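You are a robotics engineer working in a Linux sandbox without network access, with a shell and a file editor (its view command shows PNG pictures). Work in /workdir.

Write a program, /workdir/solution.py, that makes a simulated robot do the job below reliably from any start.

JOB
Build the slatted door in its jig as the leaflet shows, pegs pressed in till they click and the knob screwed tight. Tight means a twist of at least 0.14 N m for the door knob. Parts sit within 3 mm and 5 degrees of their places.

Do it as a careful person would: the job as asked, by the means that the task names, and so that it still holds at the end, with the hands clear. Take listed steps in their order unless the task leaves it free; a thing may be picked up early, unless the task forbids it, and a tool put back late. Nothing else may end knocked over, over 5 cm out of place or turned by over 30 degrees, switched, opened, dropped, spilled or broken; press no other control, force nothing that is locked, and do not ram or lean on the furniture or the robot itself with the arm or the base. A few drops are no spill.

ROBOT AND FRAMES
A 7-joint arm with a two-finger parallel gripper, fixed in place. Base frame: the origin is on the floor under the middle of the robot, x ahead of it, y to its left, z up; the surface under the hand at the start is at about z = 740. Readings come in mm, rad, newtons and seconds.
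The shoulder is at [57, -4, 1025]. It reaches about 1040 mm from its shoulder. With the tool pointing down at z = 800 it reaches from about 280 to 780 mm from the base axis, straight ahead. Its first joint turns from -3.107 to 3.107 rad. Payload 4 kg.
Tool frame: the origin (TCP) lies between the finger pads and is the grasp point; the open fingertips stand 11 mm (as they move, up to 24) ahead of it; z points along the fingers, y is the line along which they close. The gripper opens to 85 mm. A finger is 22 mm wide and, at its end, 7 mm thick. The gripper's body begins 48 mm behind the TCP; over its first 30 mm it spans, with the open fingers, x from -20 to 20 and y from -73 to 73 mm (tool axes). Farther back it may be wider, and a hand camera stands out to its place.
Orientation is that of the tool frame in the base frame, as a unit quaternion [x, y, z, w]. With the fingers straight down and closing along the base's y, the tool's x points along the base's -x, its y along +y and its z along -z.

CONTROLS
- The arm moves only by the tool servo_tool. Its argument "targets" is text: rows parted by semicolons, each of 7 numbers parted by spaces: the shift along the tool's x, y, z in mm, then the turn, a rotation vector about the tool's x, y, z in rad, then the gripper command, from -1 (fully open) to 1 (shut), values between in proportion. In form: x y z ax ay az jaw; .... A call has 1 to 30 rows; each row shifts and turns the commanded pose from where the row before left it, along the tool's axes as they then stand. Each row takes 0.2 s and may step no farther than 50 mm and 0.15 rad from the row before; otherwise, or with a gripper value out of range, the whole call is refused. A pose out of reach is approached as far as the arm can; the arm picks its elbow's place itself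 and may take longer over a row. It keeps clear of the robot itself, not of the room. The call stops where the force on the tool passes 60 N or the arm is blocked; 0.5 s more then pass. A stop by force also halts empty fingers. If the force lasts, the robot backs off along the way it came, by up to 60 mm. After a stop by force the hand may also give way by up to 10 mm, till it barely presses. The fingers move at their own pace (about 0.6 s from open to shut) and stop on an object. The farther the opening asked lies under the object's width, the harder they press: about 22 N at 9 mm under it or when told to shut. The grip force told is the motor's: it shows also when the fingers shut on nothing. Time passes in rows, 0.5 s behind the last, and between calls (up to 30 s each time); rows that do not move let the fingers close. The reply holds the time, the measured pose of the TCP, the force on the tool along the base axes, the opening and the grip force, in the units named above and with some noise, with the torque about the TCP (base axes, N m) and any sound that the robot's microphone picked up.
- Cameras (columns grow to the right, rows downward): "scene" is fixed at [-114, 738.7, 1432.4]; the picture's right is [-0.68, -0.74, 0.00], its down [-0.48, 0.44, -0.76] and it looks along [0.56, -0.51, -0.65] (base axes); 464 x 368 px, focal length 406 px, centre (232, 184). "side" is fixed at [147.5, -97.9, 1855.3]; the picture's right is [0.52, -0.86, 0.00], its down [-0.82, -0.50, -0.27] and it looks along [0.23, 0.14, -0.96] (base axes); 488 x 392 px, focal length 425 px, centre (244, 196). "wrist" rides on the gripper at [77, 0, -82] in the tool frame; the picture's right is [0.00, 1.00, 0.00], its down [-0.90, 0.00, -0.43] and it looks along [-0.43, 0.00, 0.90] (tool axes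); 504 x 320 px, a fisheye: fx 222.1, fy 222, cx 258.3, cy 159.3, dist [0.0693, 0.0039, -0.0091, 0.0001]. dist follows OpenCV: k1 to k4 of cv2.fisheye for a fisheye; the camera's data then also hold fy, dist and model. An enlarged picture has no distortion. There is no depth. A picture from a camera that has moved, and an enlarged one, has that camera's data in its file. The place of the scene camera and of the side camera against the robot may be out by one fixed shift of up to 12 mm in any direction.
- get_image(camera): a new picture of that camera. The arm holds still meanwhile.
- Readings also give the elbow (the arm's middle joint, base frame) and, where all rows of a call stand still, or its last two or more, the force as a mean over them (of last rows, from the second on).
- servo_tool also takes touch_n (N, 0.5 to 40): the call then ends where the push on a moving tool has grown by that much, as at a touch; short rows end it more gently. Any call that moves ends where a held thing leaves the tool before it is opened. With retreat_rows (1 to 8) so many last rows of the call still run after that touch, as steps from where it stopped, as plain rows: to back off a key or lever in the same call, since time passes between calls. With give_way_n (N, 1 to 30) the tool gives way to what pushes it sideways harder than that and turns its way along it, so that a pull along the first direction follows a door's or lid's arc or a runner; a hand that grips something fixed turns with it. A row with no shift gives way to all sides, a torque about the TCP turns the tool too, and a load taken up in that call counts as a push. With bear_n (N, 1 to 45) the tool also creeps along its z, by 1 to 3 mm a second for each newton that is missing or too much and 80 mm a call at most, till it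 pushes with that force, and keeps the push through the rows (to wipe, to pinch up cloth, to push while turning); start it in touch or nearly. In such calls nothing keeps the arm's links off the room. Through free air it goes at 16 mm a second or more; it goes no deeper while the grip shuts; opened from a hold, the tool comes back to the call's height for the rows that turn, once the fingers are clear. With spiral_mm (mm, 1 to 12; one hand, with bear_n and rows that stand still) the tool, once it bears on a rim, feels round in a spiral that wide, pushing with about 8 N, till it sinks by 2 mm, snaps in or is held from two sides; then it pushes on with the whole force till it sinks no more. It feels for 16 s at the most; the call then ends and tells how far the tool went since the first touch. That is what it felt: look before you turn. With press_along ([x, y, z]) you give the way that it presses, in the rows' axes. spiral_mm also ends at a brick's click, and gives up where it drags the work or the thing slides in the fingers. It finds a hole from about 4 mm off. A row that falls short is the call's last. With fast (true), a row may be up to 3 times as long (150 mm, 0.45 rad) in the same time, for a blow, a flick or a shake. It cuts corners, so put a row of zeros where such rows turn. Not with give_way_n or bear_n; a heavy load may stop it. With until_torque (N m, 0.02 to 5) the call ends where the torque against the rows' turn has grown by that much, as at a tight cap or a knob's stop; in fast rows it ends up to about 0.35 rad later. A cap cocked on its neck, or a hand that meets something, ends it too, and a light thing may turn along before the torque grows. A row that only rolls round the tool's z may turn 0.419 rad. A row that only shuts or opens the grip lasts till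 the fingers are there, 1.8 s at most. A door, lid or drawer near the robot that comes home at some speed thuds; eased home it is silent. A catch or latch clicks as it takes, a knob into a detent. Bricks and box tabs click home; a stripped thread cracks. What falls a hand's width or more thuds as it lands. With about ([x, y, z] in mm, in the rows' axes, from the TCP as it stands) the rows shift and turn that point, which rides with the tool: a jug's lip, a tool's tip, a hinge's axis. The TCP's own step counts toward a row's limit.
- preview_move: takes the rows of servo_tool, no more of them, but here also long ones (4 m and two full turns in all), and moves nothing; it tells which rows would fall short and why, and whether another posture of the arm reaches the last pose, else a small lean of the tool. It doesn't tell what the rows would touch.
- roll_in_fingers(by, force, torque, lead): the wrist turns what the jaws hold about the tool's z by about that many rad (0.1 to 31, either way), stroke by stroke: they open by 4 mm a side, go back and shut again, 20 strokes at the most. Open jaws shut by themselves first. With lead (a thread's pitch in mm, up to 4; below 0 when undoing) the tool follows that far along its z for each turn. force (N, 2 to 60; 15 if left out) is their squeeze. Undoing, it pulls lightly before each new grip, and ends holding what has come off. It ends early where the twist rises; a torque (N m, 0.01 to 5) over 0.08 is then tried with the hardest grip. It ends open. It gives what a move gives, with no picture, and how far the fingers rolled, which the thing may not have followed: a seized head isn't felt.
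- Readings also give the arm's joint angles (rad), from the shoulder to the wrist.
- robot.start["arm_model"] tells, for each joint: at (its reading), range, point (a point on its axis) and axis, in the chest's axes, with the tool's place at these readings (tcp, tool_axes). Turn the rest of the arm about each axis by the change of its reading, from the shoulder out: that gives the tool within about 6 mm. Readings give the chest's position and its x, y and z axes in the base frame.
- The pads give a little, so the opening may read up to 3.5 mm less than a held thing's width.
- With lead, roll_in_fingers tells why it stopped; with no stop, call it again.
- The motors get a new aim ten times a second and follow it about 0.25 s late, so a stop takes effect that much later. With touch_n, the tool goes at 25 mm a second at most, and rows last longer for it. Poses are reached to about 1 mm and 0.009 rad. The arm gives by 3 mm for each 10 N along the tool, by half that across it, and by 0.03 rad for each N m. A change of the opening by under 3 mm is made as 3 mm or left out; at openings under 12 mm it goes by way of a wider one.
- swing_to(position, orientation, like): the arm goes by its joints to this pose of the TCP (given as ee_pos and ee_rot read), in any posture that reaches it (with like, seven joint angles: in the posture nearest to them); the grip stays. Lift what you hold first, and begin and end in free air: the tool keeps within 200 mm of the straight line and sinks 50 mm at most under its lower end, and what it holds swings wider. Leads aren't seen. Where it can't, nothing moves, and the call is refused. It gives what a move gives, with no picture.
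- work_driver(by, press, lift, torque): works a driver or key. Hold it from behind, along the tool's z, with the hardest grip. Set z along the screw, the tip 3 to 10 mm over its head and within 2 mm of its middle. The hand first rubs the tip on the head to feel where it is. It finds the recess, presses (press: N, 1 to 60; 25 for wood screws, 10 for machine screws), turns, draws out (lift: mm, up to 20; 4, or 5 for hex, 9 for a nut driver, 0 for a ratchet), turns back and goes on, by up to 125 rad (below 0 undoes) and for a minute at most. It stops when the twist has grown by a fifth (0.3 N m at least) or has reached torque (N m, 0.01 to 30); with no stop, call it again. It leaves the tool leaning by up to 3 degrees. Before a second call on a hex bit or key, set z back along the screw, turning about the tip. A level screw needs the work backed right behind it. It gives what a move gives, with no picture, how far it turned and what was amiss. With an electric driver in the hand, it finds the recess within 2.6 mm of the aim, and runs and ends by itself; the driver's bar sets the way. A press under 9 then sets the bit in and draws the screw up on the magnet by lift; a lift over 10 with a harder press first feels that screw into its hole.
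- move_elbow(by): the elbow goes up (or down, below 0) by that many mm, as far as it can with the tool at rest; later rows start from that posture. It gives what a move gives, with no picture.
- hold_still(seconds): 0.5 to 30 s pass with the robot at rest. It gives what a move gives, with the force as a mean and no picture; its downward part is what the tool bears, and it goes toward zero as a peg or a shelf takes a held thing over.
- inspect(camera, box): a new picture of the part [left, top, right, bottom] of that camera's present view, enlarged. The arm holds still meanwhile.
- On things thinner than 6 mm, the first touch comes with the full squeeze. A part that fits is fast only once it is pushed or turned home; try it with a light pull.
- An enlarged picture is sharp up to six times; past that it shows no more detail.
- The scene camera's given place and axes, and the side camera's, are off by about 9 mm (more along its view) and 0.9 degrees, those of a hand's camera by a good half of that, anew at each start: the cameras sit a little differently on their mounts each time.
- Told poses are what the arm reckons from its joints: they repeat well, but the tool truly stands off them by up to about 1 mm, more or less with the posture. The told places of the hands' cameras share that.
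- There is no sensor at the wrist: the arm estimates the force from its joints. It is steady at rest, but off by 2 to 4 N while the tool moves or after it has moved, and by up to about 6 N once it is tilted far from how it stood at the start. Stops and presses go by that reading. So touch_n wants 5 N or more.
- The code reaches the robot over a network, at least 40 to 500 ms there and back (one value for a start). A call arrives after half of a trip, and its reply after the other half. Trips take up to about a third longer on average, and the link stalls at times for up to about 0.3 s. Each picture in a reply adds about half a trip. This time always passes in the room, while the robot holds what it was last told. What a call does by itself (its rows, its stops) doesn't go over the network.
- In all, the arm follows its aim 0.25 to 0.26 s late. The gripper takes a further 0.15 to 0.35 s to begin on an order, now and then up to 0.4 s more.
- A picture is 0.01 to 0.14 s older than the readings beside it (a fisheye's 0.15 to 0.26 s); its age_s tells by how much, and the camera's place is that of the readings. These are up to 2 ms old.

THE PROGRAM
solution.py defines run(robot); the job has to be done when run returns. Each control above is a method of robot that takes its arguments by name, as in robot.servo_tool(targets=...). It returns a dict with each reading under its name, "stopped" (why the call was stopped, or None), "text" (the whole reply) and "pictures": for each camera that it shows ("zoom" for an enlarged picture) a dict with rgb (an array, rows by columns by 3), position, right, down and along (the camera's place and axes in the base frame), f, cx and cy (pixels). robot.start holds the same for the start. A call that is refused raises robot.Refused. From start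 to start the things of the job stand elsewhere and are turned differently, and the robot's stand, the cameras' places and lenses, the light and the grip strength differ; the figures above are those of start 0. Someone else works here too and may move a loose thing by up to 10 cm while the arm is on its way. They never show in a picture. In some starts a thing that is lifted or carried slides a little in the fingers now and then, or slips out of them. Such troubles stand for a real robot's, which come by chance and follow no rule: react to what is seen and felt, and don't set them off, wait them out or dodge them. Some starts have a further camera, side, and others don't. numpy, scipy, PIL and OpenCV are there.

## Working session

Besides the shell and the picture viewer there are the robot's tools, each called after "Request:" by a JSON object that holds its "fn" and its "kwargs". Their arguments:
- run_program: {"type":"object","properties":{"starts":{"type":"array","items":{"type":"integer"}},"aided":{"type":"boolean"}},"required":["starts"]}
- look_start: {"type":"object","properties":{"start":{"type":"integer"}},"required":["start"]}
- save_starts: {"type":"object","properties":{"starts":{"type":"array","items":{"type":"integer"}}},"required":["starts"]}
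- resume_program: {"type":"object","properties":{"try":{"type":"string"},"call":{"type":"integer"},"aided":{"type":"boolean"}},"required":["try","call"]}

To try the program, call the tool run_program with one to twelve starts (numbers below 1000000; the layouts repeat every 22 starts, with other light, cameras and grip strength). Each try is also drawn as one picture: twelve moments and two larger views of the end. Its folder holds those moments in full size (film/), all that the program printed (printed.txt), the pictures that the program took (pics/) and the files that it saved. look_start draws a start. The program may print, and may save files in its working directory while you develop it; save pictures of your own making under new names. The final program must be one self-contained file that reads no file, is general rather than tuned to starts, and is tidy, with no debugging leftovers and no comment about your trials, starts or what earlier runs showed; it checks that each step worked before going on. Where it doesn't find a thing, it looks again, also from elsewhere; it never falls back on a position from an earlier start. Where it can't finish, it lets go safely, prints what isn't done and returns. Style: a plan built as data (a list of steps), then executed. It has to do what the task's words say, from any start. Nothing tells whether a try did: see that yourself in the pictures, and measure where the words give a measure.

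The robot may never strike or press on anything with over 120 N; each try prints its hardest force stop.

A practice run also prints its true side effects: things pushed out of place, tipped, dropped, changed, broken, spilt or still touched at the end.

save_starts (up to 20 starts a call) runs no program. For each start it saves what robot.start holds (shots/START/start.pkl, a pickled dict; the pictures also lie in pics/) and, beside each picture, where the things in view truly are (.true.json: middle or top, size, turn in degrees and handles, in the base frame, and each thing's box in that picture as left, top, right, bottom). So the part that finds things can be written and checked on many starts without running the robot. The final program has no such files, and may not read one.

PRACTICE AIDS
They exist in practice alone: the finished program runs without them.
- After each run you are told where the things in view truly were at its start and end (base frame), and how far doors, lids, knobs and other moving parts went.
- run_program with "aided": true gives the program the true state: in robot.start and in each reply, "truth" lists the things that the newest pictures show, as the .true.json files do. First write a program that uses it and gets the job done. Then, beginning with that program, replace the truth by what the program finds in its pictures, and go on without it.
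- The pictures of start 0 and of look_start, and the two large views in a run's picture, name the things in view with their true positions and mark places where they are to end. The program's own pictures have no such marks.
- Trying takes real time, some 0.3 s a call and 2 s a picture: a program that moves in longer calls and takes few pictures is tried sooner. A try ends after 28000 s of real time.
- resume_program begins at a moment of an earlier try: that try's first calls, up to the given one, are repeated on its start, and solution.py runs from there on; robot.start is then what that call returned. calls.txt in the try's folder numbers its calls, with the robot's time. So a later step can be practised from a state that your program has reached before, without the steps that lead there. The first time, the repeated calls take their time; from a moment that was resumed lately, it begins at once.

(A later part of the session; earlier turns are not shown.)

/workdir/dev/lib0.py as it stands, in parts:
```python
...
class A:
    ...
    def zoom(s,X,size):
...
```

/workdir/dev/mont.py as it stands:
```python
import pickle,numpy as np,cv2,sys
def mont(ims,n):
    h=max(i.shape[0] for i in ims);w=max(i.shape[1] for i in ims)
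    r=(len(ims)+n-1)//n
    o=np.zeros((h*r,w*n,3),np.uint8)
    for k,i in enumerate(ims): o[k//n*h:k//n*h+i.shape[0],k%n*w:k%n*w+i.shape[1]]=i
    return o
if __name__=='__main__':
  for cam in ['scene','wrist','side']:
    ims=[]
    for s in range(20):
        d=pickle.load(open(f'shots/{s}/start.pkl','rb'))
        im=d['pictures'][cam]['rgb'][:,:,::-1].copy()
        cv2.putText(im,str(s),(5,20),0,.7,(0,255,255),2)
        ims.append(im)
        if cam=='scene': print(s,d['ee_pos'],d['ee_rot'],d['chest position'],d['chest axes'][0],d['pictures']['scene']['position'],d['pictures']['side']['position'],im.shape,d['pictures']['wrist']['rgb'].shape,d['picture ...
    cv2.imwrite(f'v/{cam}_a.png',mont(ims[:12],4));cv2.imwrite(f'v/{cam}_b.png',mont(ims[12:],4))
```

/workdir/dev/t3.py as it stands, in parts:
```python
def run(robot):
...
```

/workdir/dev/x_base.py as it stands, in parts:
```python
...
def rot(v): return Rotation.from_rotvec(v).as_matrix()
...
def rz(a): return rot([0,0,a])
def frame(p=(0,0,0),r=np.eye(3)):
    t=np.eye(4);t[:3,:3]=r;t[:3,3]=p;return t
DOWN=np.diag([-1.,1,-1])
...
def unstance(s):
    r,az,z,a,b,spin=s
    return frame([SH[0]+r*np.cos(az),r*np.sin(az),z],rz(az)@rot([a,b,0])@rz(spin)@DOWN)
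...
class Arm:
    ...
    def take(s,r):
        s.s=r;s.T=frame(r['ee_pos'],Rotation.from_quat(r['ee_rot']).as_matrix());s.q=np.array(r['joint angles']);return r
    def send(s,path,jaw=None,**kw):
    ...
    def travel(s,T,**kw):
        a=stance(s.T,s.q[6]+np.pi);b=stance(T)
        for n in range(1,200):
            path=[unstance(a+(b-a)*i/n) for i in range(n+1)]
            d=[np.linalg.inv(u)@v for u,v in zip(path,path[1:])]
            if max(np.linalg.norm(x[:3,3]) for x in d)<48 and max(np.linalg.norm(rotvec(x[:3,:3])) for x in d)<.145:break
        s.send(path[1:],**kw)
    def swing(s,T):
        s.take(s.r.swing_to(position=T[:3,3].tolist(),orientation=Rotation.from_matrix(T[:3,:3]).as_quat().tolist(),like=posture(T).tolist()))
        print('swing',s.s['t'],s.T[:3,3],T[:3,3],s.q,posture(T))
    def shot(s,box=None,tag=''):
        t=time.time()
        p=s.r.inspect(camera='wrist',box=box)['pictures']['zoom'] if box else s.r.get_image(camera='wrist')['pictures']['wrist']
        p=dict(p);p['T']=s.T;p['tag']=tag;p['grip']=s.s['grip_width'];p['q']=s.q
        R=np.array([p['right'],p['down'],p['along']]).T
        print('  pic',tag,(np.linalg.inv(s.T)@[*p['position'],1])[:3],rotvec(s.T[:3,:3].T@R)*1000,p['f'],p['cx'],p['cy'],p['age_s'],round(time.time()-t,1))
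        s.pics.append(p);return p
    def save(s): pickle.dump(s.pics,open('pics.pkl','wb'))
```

```bash
cd /workdir; cat runs/007*/printed.txt; tail -1 runs/008*/printed.txt; head -30 runs/008*/printed.txt
```

```text
t 1.4 n 4 at [ 458.9   25.7 1130.6] err [ 0.3 -0.3 -0.6] [2. 2. 2.] q [-0.68  0.38 -1.13  1.33  0.34  1.63  2.75] dq [-0.74  0.18 -1.13 -0.03  0.34  0.05 -0.33] F [0.5, 0.8, -0.9] None
swing 10.0 [ 510.3   -0.3 1129.8] [ 510.    0. 1130.] [-0.06  0.11 -0.06  1.52  0.01  1.22 -0.  ] [ 0.    0.11  0.    1.52 -0.    1.21  0.  ]
t 11.6 n 5 at [480.    0.3 900.4] err [ 0.  -0.3 -0.4] [-4.  0.  0.] q [-0.01  0.43 -0.    1.82 -0.    0.89  0.01] dq [-0. -0. -0. -0.  0.  0. -0.] F [0.0, 1.0, 0.8] None
[0. 0. 0.] 1 0 {} t 13.4 e [0. 0. 0.] [0. 0. 0.] [-0.007, 0.429, -0.002, 1.822, -0.003, 0.89, 0.005] [0.0, 1.1, 0.9]
[0. 0. 5.] 1 0 {} t 14.2 e [ 0.4  0.  -0.2] [0. 0. 0.] [-0.007, 0.438, -0.002, 1.827, -0.003, 0.876, 0.005] [-0.2, 0.6, 1.3]
[0. 0. 5.] 1 0 {} t 15.0 e [-0.2  0.1 -0.2] [0. 2. 0.] [-0.007, 0.445, -0.002, 1.834, -0.003, 0.86, 0.005] [1.4, 0.2, 1.1]
[0. 0. 5.] 1 0 {} t 15.7 e [ 0.3 -0.1 -0.3] [0. 0. 0.] [-0.007, 0.454, -0.002, 1.841, -0.003, 0.845, 0.005] [0.7, 0.4, 1.5]
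[0. 0. 5.] 1 0 {} t 16.5 e [-0.4  0.5 -0.1] [-0. -0.  2.] [-0.005, 0.461, -0.002, 1.85, -0.003, 0.829, 0.005] [0.5, -0.1, 1.2]
[0. 0. 5.] 1 0 {} t 17.3 e [-0.1  0.1 -0.2] [0. 2. 0.] [-0.007, 0.469, -0.002, 1.855, -0.003, 0.815, 0.005] [0.3, 0.4, 1.0]
[0. 0. 5.] 1 0 {} t 18.1 e [ 0.   0.3 -0.4] [0. 2. 0.] [-0.007, 0.478, -0.002, 1.861, -0.003, 0.801, 0.005] [0.4, 0.4, 1.0]
[0. 0. 0.] 1 0 {} t 18.8 e [ 0.1  0.2 -0.3] [0. 0. 0.] [-0.007, 0.478, -0.002, 1.861, -0.003, 0.801, 0.005] [0.3, 0.4, 1.0]
[0. 0. 5.] 1 2 {} t 20.0 e [-0.1  0.2  0.4] [0. 0. 0.] [-0.007, 0.487, -0.002, 1.868, -0.003, 0.787, 0.005] [1.0, 0.2, 1.6]
[0. 0. 5.] 1 2 {} t 21.2 e [ 0.1  0.1 -0.3] [0. 0. 0.] [-0.007, 0.496, -0.002, 1.873, -0.003, 0.773, 0.005] [1.5, 0.1, 1.8]
[0. 0. 5.] 1 2 {} t 22.3 e [-0.7  0.1 -0.3] [0. 0. 0.] [-0.007, 0.504, -0.002, 1.881, -0.003, 0.756, 0.005] [1.7, 0.3, 1.4]
[0. 0. 5.] 1 2 {} t 23.5 e [-0.6  0.1 -0.3] [0. 0. 0.] [-0.007, 0.513, -0.002, 1.885, -0.003, 0.742, 0.005] [0.9, 0.2, 1.5]
[  0.   0. -10.] 1 2 {} t 24.7 e [-0.8  0.3 -0.1] [0. 0. 0.] [-0.007, 0.494, -0.002, 1.876, -0.003, 0.77, 0.005] [1.2, -0.2, -1.5]
[  0.   0. -10.] 1 2 {} t 25.9 e [0.2 0.1 0.1] [0. 0. 0.] [-0.007, 0.478, -0.002, 1.861, -0.003, 0.801, 0.005] [0.3, 0.1, -1.1]
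[  0.   0. -10.] 1 2 {} t 27.0 e [0.2 0.  0.1] [0. 0. 0.] [-0.007, 0.461, -0.002, 1.848, -0.003, 0.831, 0.005] [0.3, 0.1, -1.4]
[0. 0. 1.] 1 0 {} t 27.8 e [ 0.   0.1 -0.4] [0. 2. 0.] [-0.007, 0.464, -0.002, 1.85, -0.003, 0.827, 0.005] [0.1, 0.0, -0.4]
[0. 0. 1.] 1 0 {} t 28.6 e [ 0.1  0.1 -0.4] [0. 0. 0.] [-0.007, 0.466, -0.002, 1.852, -0.003, 0.824, 0.005] [0.1, 0.2, 0.0]
[0. 0. 1.] 1 0 {} t 29.4 e [-0.2  0.2 -0.4] [0. 0. 0.] [-0.007, 0.468, -0.002, 1.854, -0.003, 0.82, 0.005] [0.4, 0.6, 0.4]
[0. 0. 1.] 1 0 {} t 30.2 e [-0.2  0.  -0.6] [0. 0. 0.] [-0.007, 0.469, -0.002, 1.855, -0.003, 0.817, 0.005] [0.4, 0.3, 0.9]
[0. 0. 1.] 1 0 {} t 30.9 e [ 0.   0.2 -0.5] [0. 0. 0.] [-0.007, 0.471, -0.002, 1.855, -0.003, 0.815, 0.005] [0.5, 0.7, 1.0]
[0. 0. 1.] 1 0 {} t 31.7 e [-0.2  0.2  0.5] [0. 0. 0.] [-0.007, 0.469, -0.002, 1.855, -0.003, 0.815, 0.005] [0.4, 0.6, 1.0]
[0.2 0.  0. ] 1 0 {} t 32.5 e [-0.4 -0.1 -0.6] [0. 0. 0.] [-0.007, 0.473, -0.002, 1.857, -0.003, 0.812, 0.005] [0.4, 0.5, 1.5]
[0.2 0.  0. ] 1 0 {} t 33.2 e [-0.5 -0.1 -0.5] [0. 0. 0.] [-0.007, 0.471, -0.002, 1.857, -0.003, 0.812, 0.005] [0.5, 0.5, 1.5]
[0.2 0.  0. ] 1 0 {} t 34.0 e [-0.7 -0.1 -0.5] [0. 0. 0.] [-0.007, 0.471, -0.002, 1.857, -0.003, 0.812, 0.005] [0.5, 0.5, 1.5]
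[0.2 0.  0. ] 1 0 {} t 34.8 e [-0.9  0.  -0.5] [0. 0. 0.] [-0.007, 0.471, -0.002, 1.857, -0.003, 0.812, 0.005] [0.5, 0.5, 1.5]
[0.2 0.  0. ] 1 0 {} t 35.6 e [-0.5  0.1 -0.3] [0. 0. 0.] [-0.007, 0.473, -0.002, 1.854, -0.003, 0.813, 0.005] [0.0, 0.4, 0.1]
[0.2 0.  0. ] 1 0 {} t 36.3 e [-0.7  0.1 -0.2] [0. 0. 0.] [-0.007, 0.473, -0.002, 1.854, -0.003, 0.813, 0.005] [0.0, 0.4, 0.1]
[0.  0.2 0. ] 1 0 {} t 37.1 e [-0.7  0.2 -0.2] [0. 0. 0.] [-0.007, 0.473, -0.002, 1.854, -0.003, 0.813, 0.005] [0.0, 0.5, 0.1]
[0.  0.2 0. ] 1 0 {} t 38.1 e [-0.7  0.5 -0.2] [0. 0. 0.] [-0.007, 0.473, -0.002, 1.854, -0.003, 0.813, 0.005] [0.0, 0.5, 0.1]
[0.  0.2 0. ] 1 0 {} t 38.8 e [-0.7  0.7 -0.2] [0. 0. 0.] [-0.007, 0.473, -0.002, 1.854, -0.003, 0.813, 0.005] [0.0, 0.5, 0.1]
[0.  0.2 0. ] 1 0 {} t 39.6 e [ 0.3  0.1 -0.5] [0. 0. 0.] [-0.009, 0.475, -0.002, 1.852, -0.003, 0.815, 0.007] [-0.1, 0.9, 0.4]
[0. 0. 4.] 4 0 {} t 41.0 e [ 0.1  0.2 -0.2] [-0. -0.  2.] [-0.007, 0.48, -0.002, 1.857, -0.003, 0.803, 0.007] [0.4, 0.3, 1.7]
[0. 0. 4.] 4 0 {} t 42.4 e [0.2 0.3 0.2] [0. 2. 0.] [-0.009, 0.487, -0.002, 1.861, -0.003, 0.794, 0.007] [0.2, 0.1, 1.8]
[0. 0. 4.] 4 0 {} t 43.7 e [ 0.2  0.2 -0.2] [0. 2. 0.] [-0.009, 0.496, -0.002, 1.866, -0.003, 0.78, 0.007] [-0.1, 0.9, 1.8]
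[0. 0. 4.] 4 0 {} t 45.1 e [-0.1  0.2 -0.2] [0. 2. 0.] [-0.009, 0.503, -0.002, 1.871, -0.003, 0.768, 0.007] [1.2, 0.6, 1.7]
[0. 0. 4.] 2 0 {'touch_n': 8} t 46.1 e [-0.2  0.2  0.2] [0. 0. 0.] [-0.009, 0.508, -0.002, 1.876, -0.003, 0.756, 0.007] [0.8, 0.0, 0.8]
[0. 0. 4.] 2 0 {'touch_n': 8} t 47.1 e [ 0.4  0.2 -0.5] [0. 2. 0.] [-0.009, 0.517, -0.002, 1.88, -0.003, 0.744, 0.009] [1.3, 0.3, 1.1]
[0. 0. 4.] 2 0 {'touch_n': 8} t 48.0 e [-0.   0.1 -0.5] [0. 2. 0.] [-0.009, 0.524, -0.002, 1.883, -0.003, 0.733, 0.009] [1.3, 0.0, 1.3]
[0. 0. 4.] 2 0 {'touch_n': 8} t 49.0 e [ 0.6  0.1 -0.4] [0. 0. 0.] [-0.009, 0.532, -0.002, 1.887, -0.003, 0.723, 0.009] [1.6, 0.5, 1.1]
[  0.   0. -10.] 2 0 {} t 50.0 e [0.2 0.2 0.2] [0. 0. 0.] [-0.009, 0.511, -0.002, 1.878, -0.003, 0.75, 0.009] [1.0, 0.5, -1.6]
[  0.   0. -10.] 2 0 {} t 51.0 e [ 0.2  0.1 -0.5] [0. 0. 0.] [-0.009, 0.494, -0.002, 1.868, -0.003, 0.777, 0.009] [0.4, 0.4, -1.5]
[  0.   0. -10.] 2 0 {} t 52.0 e [ 0.2 -0.1  0. ] [0. 0. 0.] [-0.009, 0.476, -0.002, 1.855, -0.003, 0.808, 0.007] [0.3, 0.2, -1.2]
[0.   0.   0.01] 1 0 {} t 52.7 e [-0.   -0.1  -0.29] [0. 0. 0.] [-0.009, 0.478, -0.002, 1.855, -0.003, 0.808, 0.007] [0.3, 0.2, -1.3]
[0.   0.   0.01] 1 0 {} t 53.5 e [-0.   -0.1  -0.28] [0. 0. 0.] [-0.009, 0.478, -0.002, 1.855, -0.003, 0.808, 0.007] [0.3, 0.1, -1.2]
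[0.   0.   0.01] 1 0 {} t 54.3 e [-0.   -0.1  -0.17] [0. 0. 0.] [-0.009, 0.478, -0.002, 1.855, -0.003, 0.808, 0.007] [0.3, 0.1, -1.2]
[0.   0.   0.05] 1 0 {} t 55.0 e [-0.   -0.1  -0.22] [0. 0. 0.] [-0.009, 0.478, -0.002, 1.855, -0.003, 0.808, 0.007] [0.3, 0.1, -1.3]
[0.   0.   0.05] 1 0 {} t 55.8 e [-0.   -0.1  -0.17] [0. 0. 0.] [-0.009, 0.478, -0.002, 1.855, -0.003, 0.808, 0.007] [0.3, 0.1, -1.3]
[0.   0.   0.05] 1 0 {} t 56.6 e [-0.   -0.1  -0.12] [0. 0. 0.] [-0.009, 0.478, -0.002, 1.855, -0.003, 0.808, 0.007] [0.3, 0.1, -1.3]
t: 58.1
ee_pos: [480.5, -0.6, 856.6]
ee_rot: [1.0, -0.001, 0.0, -0.002]
ft_force: [0.6, 1.0, 1.3]
mean force: [0.73, 0.81, 0.78]
moment: [-0.24, 0.29, -0.12]
grip_width: 85.2
gripper_force: 0.0
joint angles: [-0.009, 0.504, -0.002, 1.874, -0.003, 0.763, 0.007]
elbow: [263.0, -7.0, 1392.9]
joints allow a turn about the tool's z of: [4.189, -4.189]
chest position: [-0.0, -0.0, 1024.8]
chest axes: [[1.0, 0.0, 0.0], [0.0, 1.0, 0.0], [0.0, 0.0, 1.0]]
real 40.89737820625305
t 1.6 n 4 at [ 325.5 -323.9 1130.3] err [-0.2  0.  -0.3] [-2.  2.  0.] q [-0.87  0.25  0.02  1.29 -0.01  1.59 -2.25] dq [ 0.01  0.    0.02 -0.   -0.01  0.    0.01] F [0.1, 1.3, -1.2] None
swing 8.9 [ 509.8    0.3 1129.9] [ 510.    0. 1130.] [-0.08  0.11 -0.09  1.52  0.01  1.22 -0.01] [ 0.    0.11  0.    1.52 -0.    1.21  0.  ]
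t 10.6 n 5 at [480.6   0.5 899.1] err [-0.6 -0.5  0.9] [ 4. -0. -4.] q [ 0.01  0.43  0.01  1.82 -0.    0.89  0.  ] dq [ 0.   -0.    0.01 -0.   -0.01 -0.    0.01] F [0.1, 0.6, 0.1] None
[0. 0. 0.] 1 0 {} t 12.7 e [ 0.   0.  -0.1] [0. 0. 0.] [0.009, 0.429, 0.012, 1.822, -0.003, 0.887, 0.0] [0.4, 0.2, 0.1]
[0. 0. 5.] 1 0 {} t 13.6 e [-0.2 -0.7 -0.4] [ 0.  2. -0.] [0.007, 0.438, 0.012, 1.829, -0.003, 0.873, 0.003] [-0.5, 0.7, 0.5]
[0. 0. 5.] 1 0 {} t 14.5 e [-0.1 -0.8 -0.1] [ 0.  2. -0.] [0.007, 0.445, 0.012, 1.836, -0.003, 0.859, 0.002] [0.0, 0.9, 1.2]
[0. 0. 5.] 1 0 {} t 15.4 e [-0.3  0.   0.1] [0. 0. 0.] [0.009, 0.452, 0.012, 1.843, -0.003, 0.843, 0.0] [0.0, -0.1, 0.1]
[0. 0. 5.] 1 0 {} t 16.2 e [ 0.1 -0.4  0. ] [0. 0. 0.] [0.009, 0.461, 0.012, 1.848, -0.003, 0.829, 0.002] [-0.7, 1.1, 1.2]
[0. 0. 5.] 1 0 {} t 17.1 e [ 0.3 -0.6 -0.1] [ 0.  2. -0.] [0.007, 0.469, 0.012, 1.854, -0.003, 0.815, 0.002] [-1.6, 0.1, 1.0]
[0. 0. 5.] 1 0 {} t 18.0 e [ 0.2 -0.4 -0.2] [ 0.  2. -0.] [0.009, 0.478, 0.012, 1.862, -0.003, 0.799, 0.002] [0.0, -0.2, 1.5]
[0. 0. 0.] 1 0 {} t 18.9 e [ 0.3 -0.6 -0.1] [0. 0. 0.] [0.007, 0.478, 0.012, 1.862, -0.003, 0.798, 0.002] [-0.1, -0.2, 1.5]
[0. 0. 5.] 1 2 {} t 20.1 e [ 0.2 -0.7 -0.4] [0. 0. 0.] [0.007, 0.487, 0.012, 1.868, -0.005, 0.784, 0.002] [-1.1, 1.1, 1.1]
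[0. 0. 5.] 1 2 {} t 21.4 e [-0.4 -0.4 -0.3] [ 0.  2. -0.] [0.007, 0.496, 0.012, 1.874, -0.005, 0.77, 0.002] [-0.3, -0.1, 0.2]
[0. 0. 5.] 1 2 {} t 22.7 e [-0.2 -0.4 -0.5] [0. 0. 0.] [0.007, 0.504, 0.012, 1.88, -0.005, 0.754, 0.002] [-1.2, 0.4, 1.0]
[0. 0. 5.] 1 2 {} t 24.0 e [ 0.1 -0.4 -0.2] [0. 0. 0.] [0.007, 0.515, 0.012, 1.883, -0.005, 0.74, 0.002] [0.2, 1.3, 0.9]
[  0.   0. -10.] 1 2 {} t 25.3 e [-0.1 -0.5  0. ] [0. 0. 0.] [0.009, 0.496, 0.012, 1.874, -0.005, 0.768, 0.002] [-0.9, -0.9, -1.2]
[  0.   0. -10.] 1 2 {} t 26.5 e [ 0.2 -0.5 -0.3] [0. 0. 0.] [0.009, 0.478, 0.012, 1.862, -0.003, 0.798, 0.002] [-1.5, 0.0, 0.0]
[  0.   0. -10.] 1 2 {} t 27.8 e [-0.2 -0.4 -0.2] [0. 0. 0.] [0.009, 0.461, 0.012, 1.85, -0.003, 0.827, 0.002] [-0.8, -0.2, -1.4]
[0. 0. 1.] 1 0 {} t 28.7 e [-0.1 -0.3 -0.5] [0. 0. 0.] [0.009, 0.464, 0.012, 1.852, -0.003, 0.824, 0.002] [-0.8, 0.1, -1.1]
[0. 0. 1.] 1 0 {} t 29.6 e [ 0.2 -0.3 -0.6] [0. 0. 0.] [0.009, 0.464, 0.012, 1.854, -0.003, 0.82, 0.002] [0.3, 0.3, 0.9]
[0. 0. 1.] 1 0 {} t 30.5 e [ 0.1 -0.3 -0.4] [0. 0. 0.] [0.009, 0.466, 0.012, 1.854, -0.003, 0.819, 0.002] [-0.9, 0.9, -0.3]
[0. 0. 1.] 1 0 {} t 31.4 e [-0.1 -0.3  0.6] [0. 0. 0.] [0.009, 0.466, 0.012, 1.854, -0.003, 0.819, 0.002] [-0.9, 1.0, 0.0]
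[0. 0. 1.] 1 0 {} t 32.3 e [-0.2 -0.3  0.4] [0. 0. 0.] [0.009, 0.468, 0.012, 1.855, -0.003, 0.815, 0.002] [-1.4, 0.6, 1.5]
[0. 0. 1.] 1 0 {} t 33.1 e [-0.1 -0.1  0.4] [0. 0. 0.] [0.009, 0.469, 0.012, 1.857, -0.003, 0.812, 0.002] [-2.0, 1.2, 0.7]
[0.2 0.  0. ] 1 0 {} t 34.0 e [-0.2 -0.1  0.5] [0. 0. 0.] [0.009, 0.469, 0.012, 1.857, -0.003, 0.812, 0.002] [-2.1, 1.2, 0.7]
[0.2 0.  0. ] 1 0 {} t 34.9 e [-0.4 -0.1  0.5] [0. 0. 0.] [0.009, 0.469, 0.012, 1.857, -0.003, 0.812, 0.002] [-2.1, 1.3, 0.7]
[0.2 0.  0. ] 1 0 {} t 35.8 e [-0.2 -0.5  0. ] [ 2. -0.  0.] [0.007, 0.471, 0.012, 1.855, -0.003, 0.812, 0.002] [-0.6, 0.3, 0.2]
[0.2 0.  0. ] 1 0 {} t 36.7 e [-0.4 -0.4  0.1] [0. 0. 0.] [0.009, 0.471, 0.012, 1.857, -0.003, 0.812, 0.002] [-0.4, 0.5, 0.0]
[0.2 0.  0. ] 1 0 {} t 37.6 e [-0.6 -0.3  0.1] [0. 0. 0.] [0.009, 0.471, 0.012, 1.857, -0.003, 0.812, 0.002] [-0.5, 0.4, 0.2]
[0.2 0.  0. ] 1 0 {} t 38.5 e [ 0.3 -0.5 -0.1] [0. 0. 0.] [0.009, 0.475, 0.012, 1.852, -0.003, 0.813, 0.002] [-1.4, 0.2, -0.7]
[0.  0.2 0. ] 1 0 {} t 39.4 e [ 0.3 -0.3 -0.1] [0. 0. 0.] [0.009, 0.475, 0.012, 1.852, -0.003, 0.813, 0.002] [-1.4, 0.2, -0.7]
[0.  0.2 0. ] 1 0 {} t 40.3 e [-0.5 -0.5  0. ] [0. 0. 0.] [0.007, 0.473, 0.012, 1.854, -0.003, 0.812, 0.003] [0.5, -0.1, -0.6]
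[0.  0.2 0. ] 1 0 {} t 41.1 e [-0.2  0.1 -0.1] [0. 0. 0.] [0.007, 0.473, 0.012, 1.854, -0.003, 0.812, 0.002] [0.6, -0.3, -1.3]
[0.  0.2 0. ] 1 0 {} t 42.0 e [-0.2  0.3 -0.1] [0. 0. 0.] [0.007, 0.473, 0.012, 1.854, -0.003, 0.812, 0.002] [0.6, -0.3, -1.3]
[0. 0. 4.] 4 0 {} t 43.5 e [-0.6 -0.5  0.3] [0. 0. 0.] [0.005, 0.48, 0.012, 1.859, -0.003, 0.801, 0.003] [-1.6, 0.5, 0.1]
[0. 0. 4.] 4 0 {} t 45.1 e [-0.3 -0.5 -0.2] [ 0.  2. -0.] [0.005, 0.487, 0.012, 1.864, -0.005, 0.789, 0.003] [-0.1, -0.7, 0.4]
[0. 0. 4.] 4 0 {} t 46.6 e [ 0.3 -0.4  0. ] [0. 0. 0.] [0.007, 0.494, 0.012, 1.866, -0.005, 0.778, 0.003] [0.3, 0.2, 0.5]
[0. 0. 4.] 4 0 {} t 48.0 e [-0.4 -0.4  0.1] [ 0.  2. -0.] [0.007, 0.501, 0.012, 1.873, -0.005, 0.766, 0.003] [-1.7, 0.0, 0.0]
[0. 0. 4.] 2 0 {'touch_n': 8} t 49.1 e [-0.1 -0.3 -0.4] [0. 0. 0.] [0.007, 0.51, 0.012, 1.876, -0.005, 0.752, 0.003] [0.7, 0.4, 0.3]
[0. 0. 4.] 2 0 {'touch_n': 8} t 50.2 e [-0.  -0.4  0.2] [0. 0. 0.] [0.007, 0.515, 0.012, 1.88, -0.005, 0.744, 0.003] [-0.3, 0.8, 0.7]
[0. 0. 4.] 2 0 {'touch_n': 8} t 51.2 e [ 0.2 -0.1 -0.5] [ 0.  2. -0.] [0.007, 0.525, 0.012, 1.885, -0.005, 0.731, 0.003] [-0.9, 0.6, 2.1]
[0. 0. 4.] 2 0 {'touch_n': 8} t 52.3 e [ 0.1 -0.5 -0.5] [0. 0. 0.] [0.005, 0.532, 0.012, 1.888, -0.005, 0.719, 0.005] [-1.2, -0.2, 1.0]
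[  0.   0. -10.] 2 0 {} t 53.4 e [-0.2 -0.4  0.1] [0. 0. 0.] [0.007, 0.511, 0.012, 1.88, -0.005, 0.747, 0.003] [0.1, 0.7, -1.3]
[  0.   0. -10.] 2 0 {} t 54.5 e [-0.1 -0.2 -0.5] [0. 0. 0.] [0.007, 0.494, 0.012, 1.869, -0.005, 0.775, 0.003] [-0.8, 0.1, -1.4]
[  0.   0. -10.] 2 0 {} t 55.6 e [ 0.1 -0.1 -0.1] [0. 0. 0.] [0.007, 0.476, 0.012, 1.855, -0.003, 0.806, 0.003] [-2.0, -0.2, -1.5]
[0.   0.   0.01] 1 0 {} t 56.5 e [-0.   -0.1  -0.39] [0. 0. 0.] [0.007, 0.476, 0.012, 1.855, -0.003, 0.806, 0.003] [-2.0, -0.1, -1.5]
[0.   0.   0.01] 1 0 {} t 57.4 e [-0.   -0.1  -0.38] [0. 0. 0.] [0.007, 0.476, 0.012, 1.855, -0.003, 0.806, 0.003] [-2.0, -0.2, -1.5]
[0.   0.   0.01] 1 0 {} t 58.3 e [-0.   -0.1  -0.37] [0. 0. 0.] [0.007, 0.476, 0.012, 1.855, -0.003, 0.806, 0.003] [-2.1, -0.1, -1.5]
[0.   0.   0.05] 1 0 {} t 59.2 e [-0.   -0.1  -0.32] [0. 0. 0.] [0.007, 0.476, 0.012, 1.855, -0.003, 0.806, 0.003] [-2.0, -0.2, -1.5]
[0.   0.   0.05] 1 0 {} t 60.2 e [-0.   -0.1  -0.27] [0. 0. 0.] [0.007, 0.476, 0.012, 1.855, -0.003, 0.806, 0.003] [-1.9, -0.2, -1.5]
[0.   0.   0.05] 1 0 {} t 61.1 e [-0.   -0.1  -0.22] [0. 0. 0.] [0.007, 0.476, 0.012, 1.855, -0.003, 0.806, 0.003] [-1.9, -0.2, -1.6]
t: 62.8
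ee_pos: [481.4, -0.4, 854.2]
ee_rot: [1.0, -0.002, 0.001, 0.002]
ft_force: [-1.0, 0.2, -0.3]
mean force: [-0.89, -0.05, 0.03]
moment: [0.09, -0.18, 0.16]
grip_width: 85.1
gripper_force: 0.1
joint angles: [0.005, 0.508, 0.012, 1.876, -0.005, 0.754, 0.003]
elbow: [265.2, -4.1, 1392.0]
joints allow a turn about the tool's z of: [4.189, -4.189]
chest position: [0.0, 0.1, 1024.7]
chest axes: [[1.0, 0.0, 0.0], [0.0, 1.0, 0.0], [0.0, 0.0, 1.0]]
real 44.581377029418945tail: cannot open 'runs/008*/printed.txt' for reading: No such file or directory
head: cannot open 'runs/008*/printed.txt' for reading: No such file or directory
```

```bash
cd /workdir; python3 - <<'E'
import pickle,cv2,sys
sys.path.insert(0,'dev')
from mont import mont
P=pickle.load(open('runs/006_start0/pics.pkl','rb'))
ims=[p['rgb'][:,:,::-1] for p in P if p['tag']=='survey'][1:4]+[p['rgb'][:,:,::-1] for p in P if p['tag']=='jig'][:3]+[p['rgb'][:,:,::-1] for p in P if p['tag']=='fingers'][::3]
cv2.imwrite('v/m.png',mont(ims,3))
E
```

```text
(no output)
```

View /workdir/v/m.png

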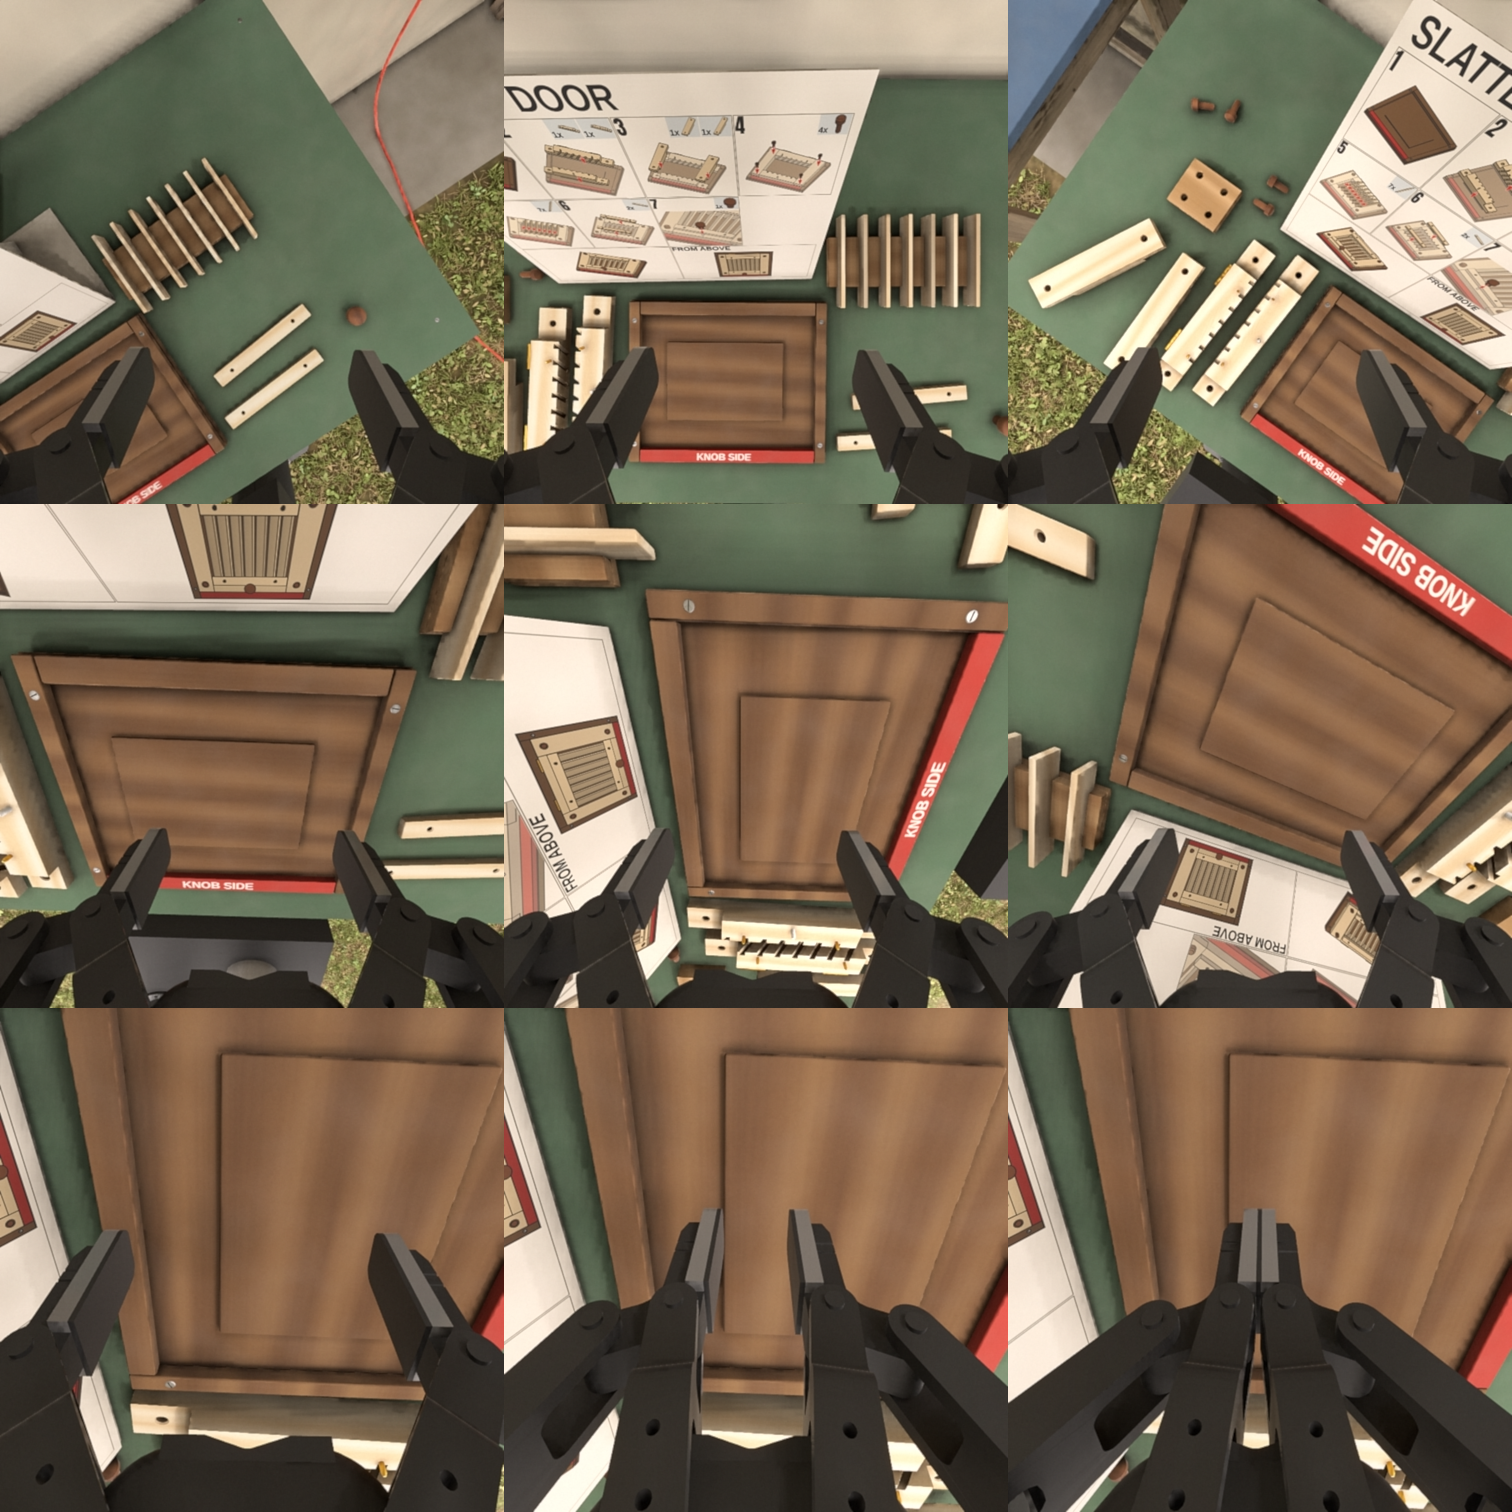

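```bash
cd /workdir; cat > dev/cal0.py <<'E'
import glob,json,cv2,numpy as np,pickle
from scipy.spatial.transform import Rotation as Ro
from scipy.optimize import least_squares
np.set_printoptions(precision=3,suppress=True,linewidth=200)
def load(run):
    o={}
    for f in sorted(glob.glob(f'runs/{run}/pics/*zoom.png')):
        j=json.load(open(f[:-3]+'json'));j['im']=cv2.imread(f)
        j['R']=Ro.from_matrix(np.array([j['right'],j['down'],j['along']]).T).as_matrix();j['C']=np.array(j['position'])
        o[run[:3]+'/'+f.split('/')[-1][:3]]=j
    return o
def cam(p,x): return p['C']+p['R']@x[:3],p['R']@Ro.from_rotvec(x[3:6]/1000).as_matrix()
def rays(p,uv,x):
    C,R=cam(p,x);d=np.c_[(uv-[p['cx']-.5,p['cy']-.5])/p['f'],np.ones(len(uv))]@R.T
    return C,d/np.linalg.norm(d,axis=1)[:,None]
P={**load('005_start0'),**load('006_start0')}
if __name__=='__main__':
    K=[k for k,p in P.items() if p['f']<450]
    S=cv2.SIFT_create(contrastThreshold=.02)
    F={k:S.detectAndCompute(P[k]['im'],None) for k in K}
    M=[]
    def res(a,b,u,v,x):
        C,d=rays(P[a],u,x);D,e=rays(P[b],v,x);n=np.cross(d,e);s=np.linalg.norm(n,axis=1)
        gap=n@(D-C)/s;t=np.einsum('ij,ij->i',np.cross(D-C,e),n)/s**2;w=np.einsum('ij,ij->i',np.cross(D-C,d),n)/s**2
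        return gap,t,w
    for i,a in enumerate(K):
        for b in K[:i]:
            if np.linalg.norm(P[a]['C']-P[b]['C'])<50: continue
            m=[x for x,y in cv2.BFMatcher().knnMatch(F[a][1],F[b][1],k=2) if x.distance<.7*y.distance]
            if len(m)<6: continue
            u=np.array([F[a][0][x.queryIdx].pt for x in m])-.25;v=np.array([F[b][0][x.trainIdx].pt for x in m])-.25
            g,t,w=res(a,b,u,v,np.zeros(6));ok=(abs(g)<14)&(t>160)&(w>160)&(t<700)&(w<700)
            if ok.sum()>5:M.append((a,b,u[ok],v[ok]))
    print(len(M),sum(len(m[2]) for m in M))
    f=lambda x:np.concatenate([res(*m,x)[0]*min(1,(20/len(m[2]))**.5) for m in M])
    x=np.zeros(6)
    for sc in (3,1,.5):
        r=least_squares(f,x,loss='cauchy',f_scale=sc);x=r.x;print(x,np.median(abs(r.fun)),np.median(abs(f(np.zeros(6)))))
    np.save('dev/cal0.npy',x)
E
python3 dev/cal0.py
```

```text
85 1953
[  0.346  -6.091  -2.93  -11.601  -4.131 -10.541] 0.3112229439305249 1.1419502089094435
[  0.326  -6.475  -2.582 -12.353  -4.167 -10.435] 0.3059555164076122 1.1419502089094435
[  0.371  -6.56   -2.518 -12.508  -4.386 -10.483] 0.304051621127826 1.1419502089094435
```

```bash
cd /workdir; cat > dev/ortho.py <<'E'
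import sys;sys.path.insert(0,'dev')
from cal0 import *
X=np.load('dev/cal0.npy')
def proj(p,W):
    C,R=cam(p,X);c=(W-C)@R
    return c[...,:2]/c[...,2:]*p['f']+[p['cx']-.5,p['cy']-.5]
def ortho(k,o,u,v,ur,vr,s=5,grid=10):
    p=P[k];o,u,v=map(np.array,(o,u,v))
    U,V=np.meshgrid(np.arange(ur[0],ur[1],1/s),np.arange(vr[0],vr[1],1/s))
    m=proj(p,o+U[...,None]*u+V[...,None]*v).astype(np.float32)
    im=cv2.remap(p['im'],m[...,0],m[...,1],cv2.INTER_CUBIC)
    for a in range(int(np.ceil(ur[0]/grid))*grid,ur[1],grid):
        x=int((a-ur[0])*s);im[::3,x]=(255,255,0);cv2.putText(im,str(a),(x+2,10),0,.35,(0,255,255))
    for a in range(int(np.ceil(vr[0]/grid))*grid,vr[1],grid):
        y=int((a-vr[0])*s);im[y,::3]=(255,255,0);cv2.putText(im,str(a),(2,y-2),0,.35,(0,255,255))
    return im
def ax(a): a=np.radians(a);return np.array([np.cos(a),np.sin(a),0]),np.array([-np.sin(a),np.cos(a),0])
E
python3 - <<'E'
import sys;sys.path.insert(0,'dev')
from ortho import *
u,v=ax(-3);h,g=ax(-2)
ims=[ortho('005/012',[429,264.5,770],u,v,(-150,150),(-28,28),6),ortho('005/029',[429,264.5,770],u,v,(-150,150),(-28,28),6),ortho('005/040',np.array([409,339.5,770])-3*g,h,g,(-150,150),(-28,32),6),
ortho('005/029',np.array([409,339.5,740])-25*g,h,[0,0,1],(-150,150),(-5,45),6),ortho('005/018',np.array([409,339.5,755])-3*g,h,g,(-150,150),(-28,32),6)]
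cv2.imwrite('v/m.png',np.vstack(ims))
E
```

```text
(no output)
```

View /workdir/v/m.png

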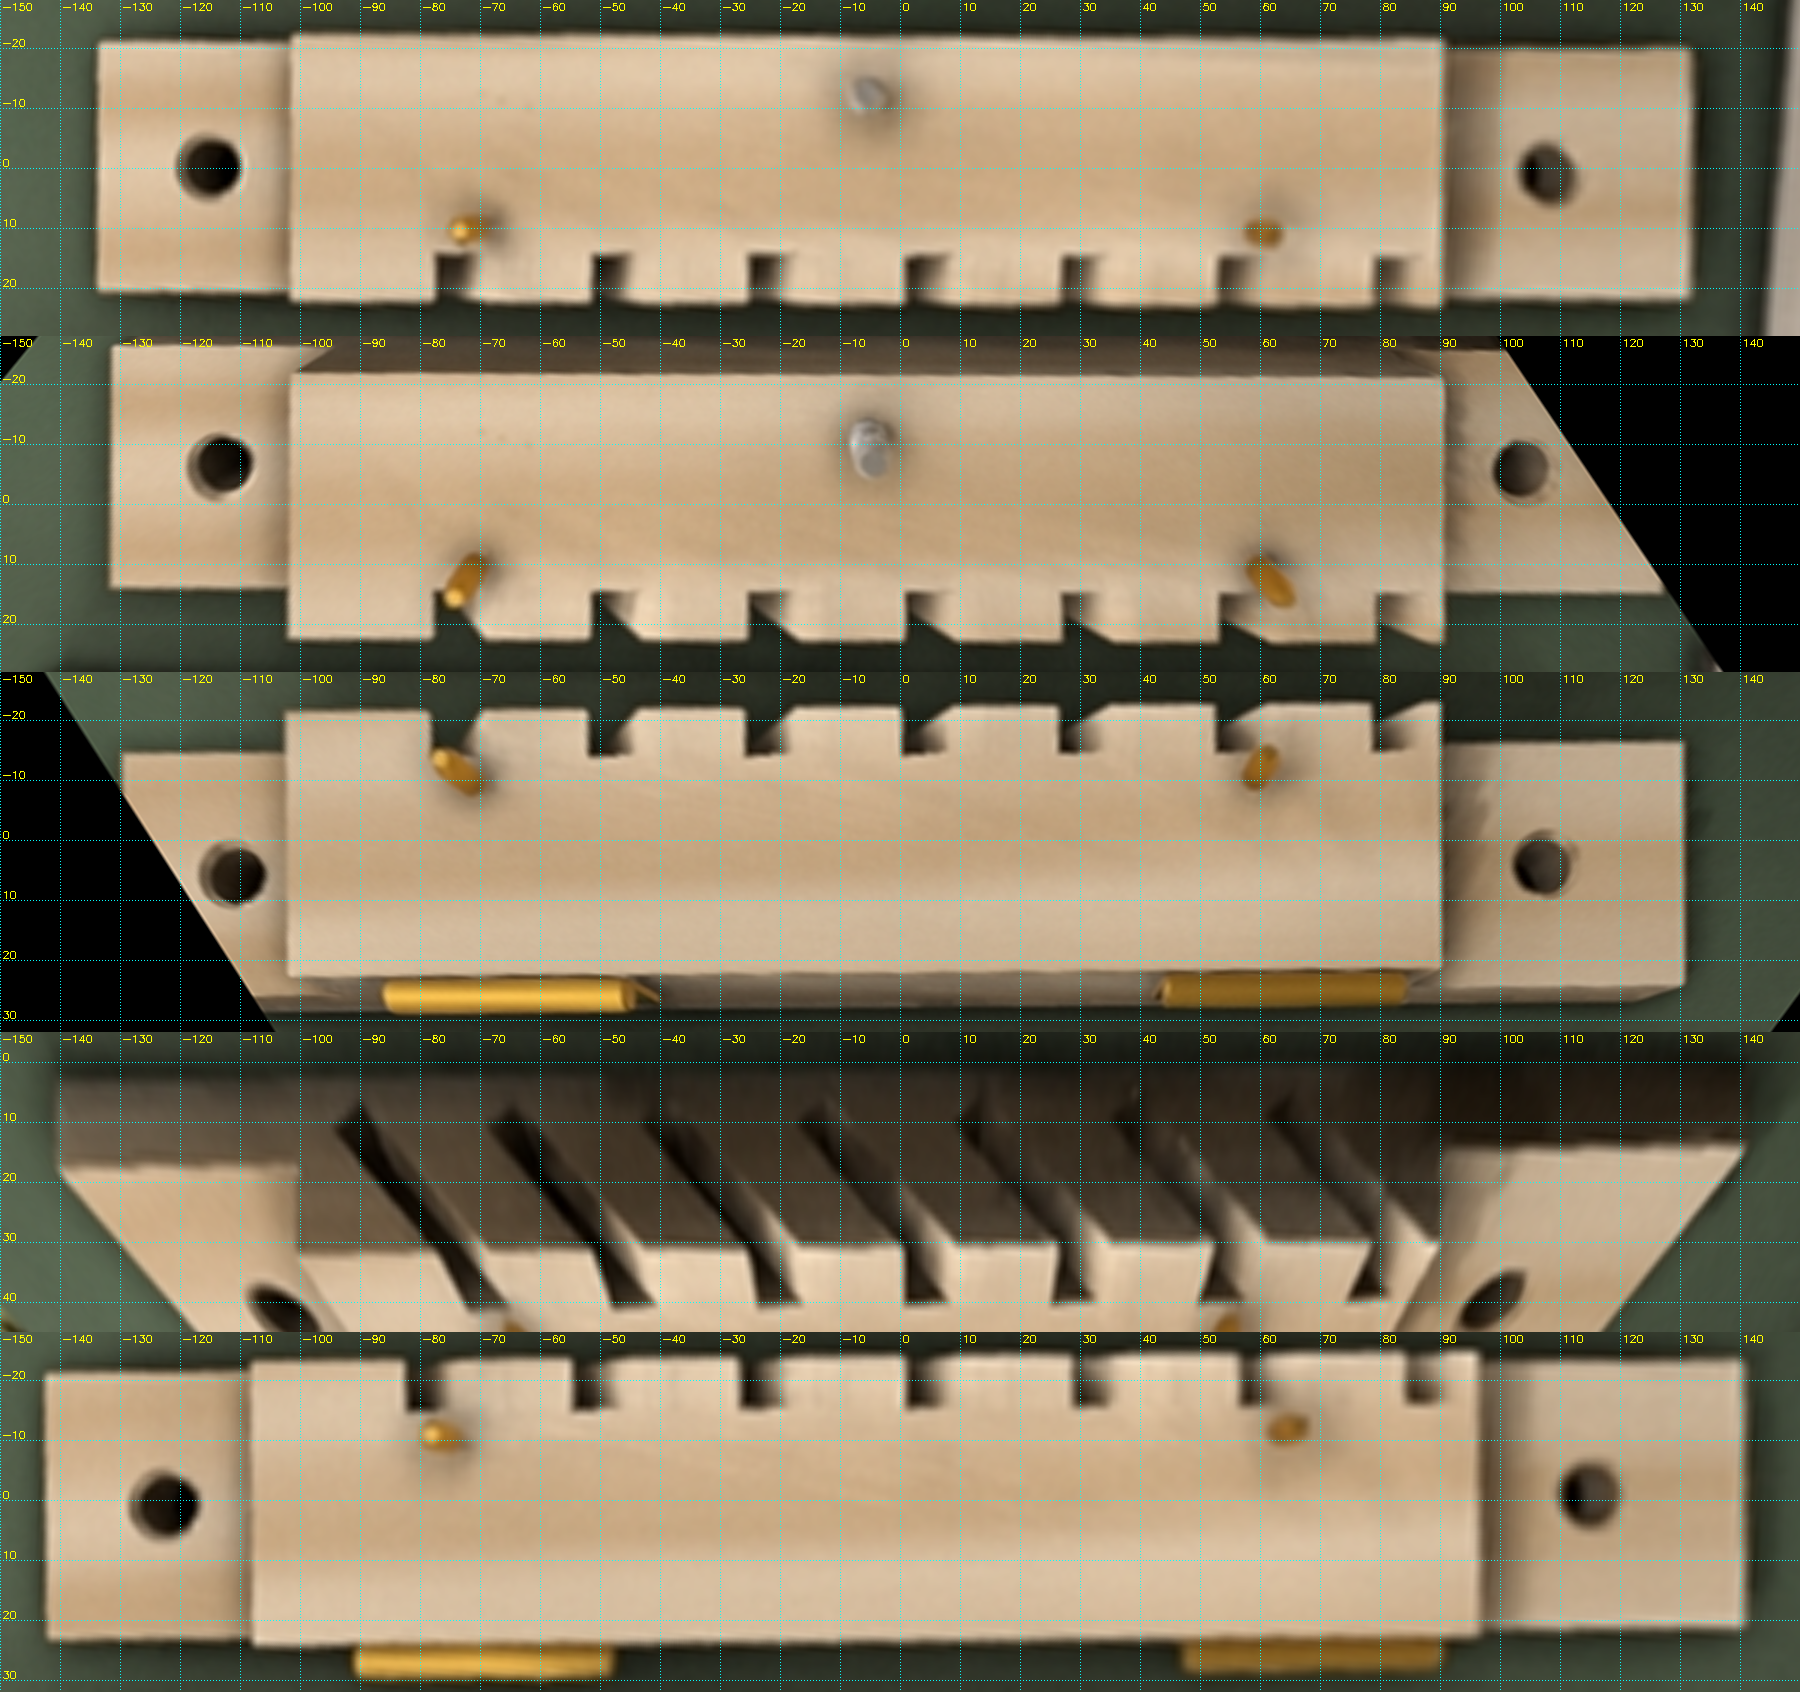

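```bash
cd /workdir; cat > dev/t4.py <<'E'
CR=np.array([[0,1,0],[-.903,0,-.4297],[-.4297,0,.903]]).T
def run(robot):
    a=Arm(robot);t0=time.time()
    w=robot.start['pictures']['wrist'];K=np.array([[w['f'],0,w['cx']],[0,w['fy'],w['cy']],[0,0,1]])
    CP=np.array([77,0,-82.])+CR@[.37,-6.56,-2.5];R2=CR@rot([-.0125,-.0044,-.0105])
    def zoom(X,size):
        c=R2.T@((np.linalg.inv(a.T)@[*X,1])[:3]-CP)
        uv=cv2.fisheye.projectPoints(c.reshape(1,1,3),np.zeros(3),np.zeros(3),K,np.array(w['dist']))[0][0,0]
        h=size/2/np.linalg.norm(c)*w['f']
        a.shot([int(v) for v in [max(0,uv[0]-h),max(0,uv[1]-h),min(504,uv[0]+h),min(320,uv[1]+h)]])
    def view(X,dist,yaw,lean,size,off=12):
        R=rz(np.radians(yaw))@rot([0,-np.radians(lean-25.45+off),0])@DOWN
        d=rz(np.radians(yaw))@[np.sin(np.radians(lean)),0,-np.cos(np.radians(lean))]
        T=frame(np.array(X)-dist*d-R@CP,R)
        a.travel(frame([*a.T[:2,3],930],a.T[:3,:3]));a.travel(frame([*T[:2,3],930],R));a.travel(T);a.take(robot.hold_still(seconds=.5));zoom(X,size)
    a.send([frame(a.T[:3,3]+[0,0,(1130-a.T[2,3])*i/4],a.T[:3,:3]) for i in range(1,5)])
    a.swing(unstance([450,0,1130,0,-.3,np.pi]))
    a.travel(unstance([420,0,950,0,0,np.pi]))
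    view([445,277,770],150,177,45,60)   # along the groove
    view([430,277,770],150,177,0,60)
    view([309,271,755],150,177,0,50)
    view([425,285,760],170,267,45,70)
    view([425,253,775],170,267,60,50);zoom([491,272,775],50)
    view([358,326,755],150,177,0,50) ; zoom([272,415,770],50)
    view([460,50,755],200,270,40,300); zoom([370,-120,755],110);zoom([560,-120,755],110)
    view([460,-110,755],170,270,55,200);zoom([380,-120,755],80)
    view([360,20,755],170,180,45,200);zoom([360,20,755],80)
    view([335,-232,750],170,180,0,210);zoom([339,-298,750],40);zoom([330,-166,750],40)
    view([335,-395,752],170,270,62,70)
    view([335,-395,752],170,200,0,70)
    view([630,-345,755],190,90,62,150)
    view([600,-280,755],170,0,50,200);zoom([600,-310,755],70)
    view([575,455,765],170,90,45,130)
    view([648,373,747],170,90,0,70)
    a.save();print('real',time.time()-t0)
E
cat dev/x_base.py dev/t4.py > solution.py
```

```text
(no output)
```

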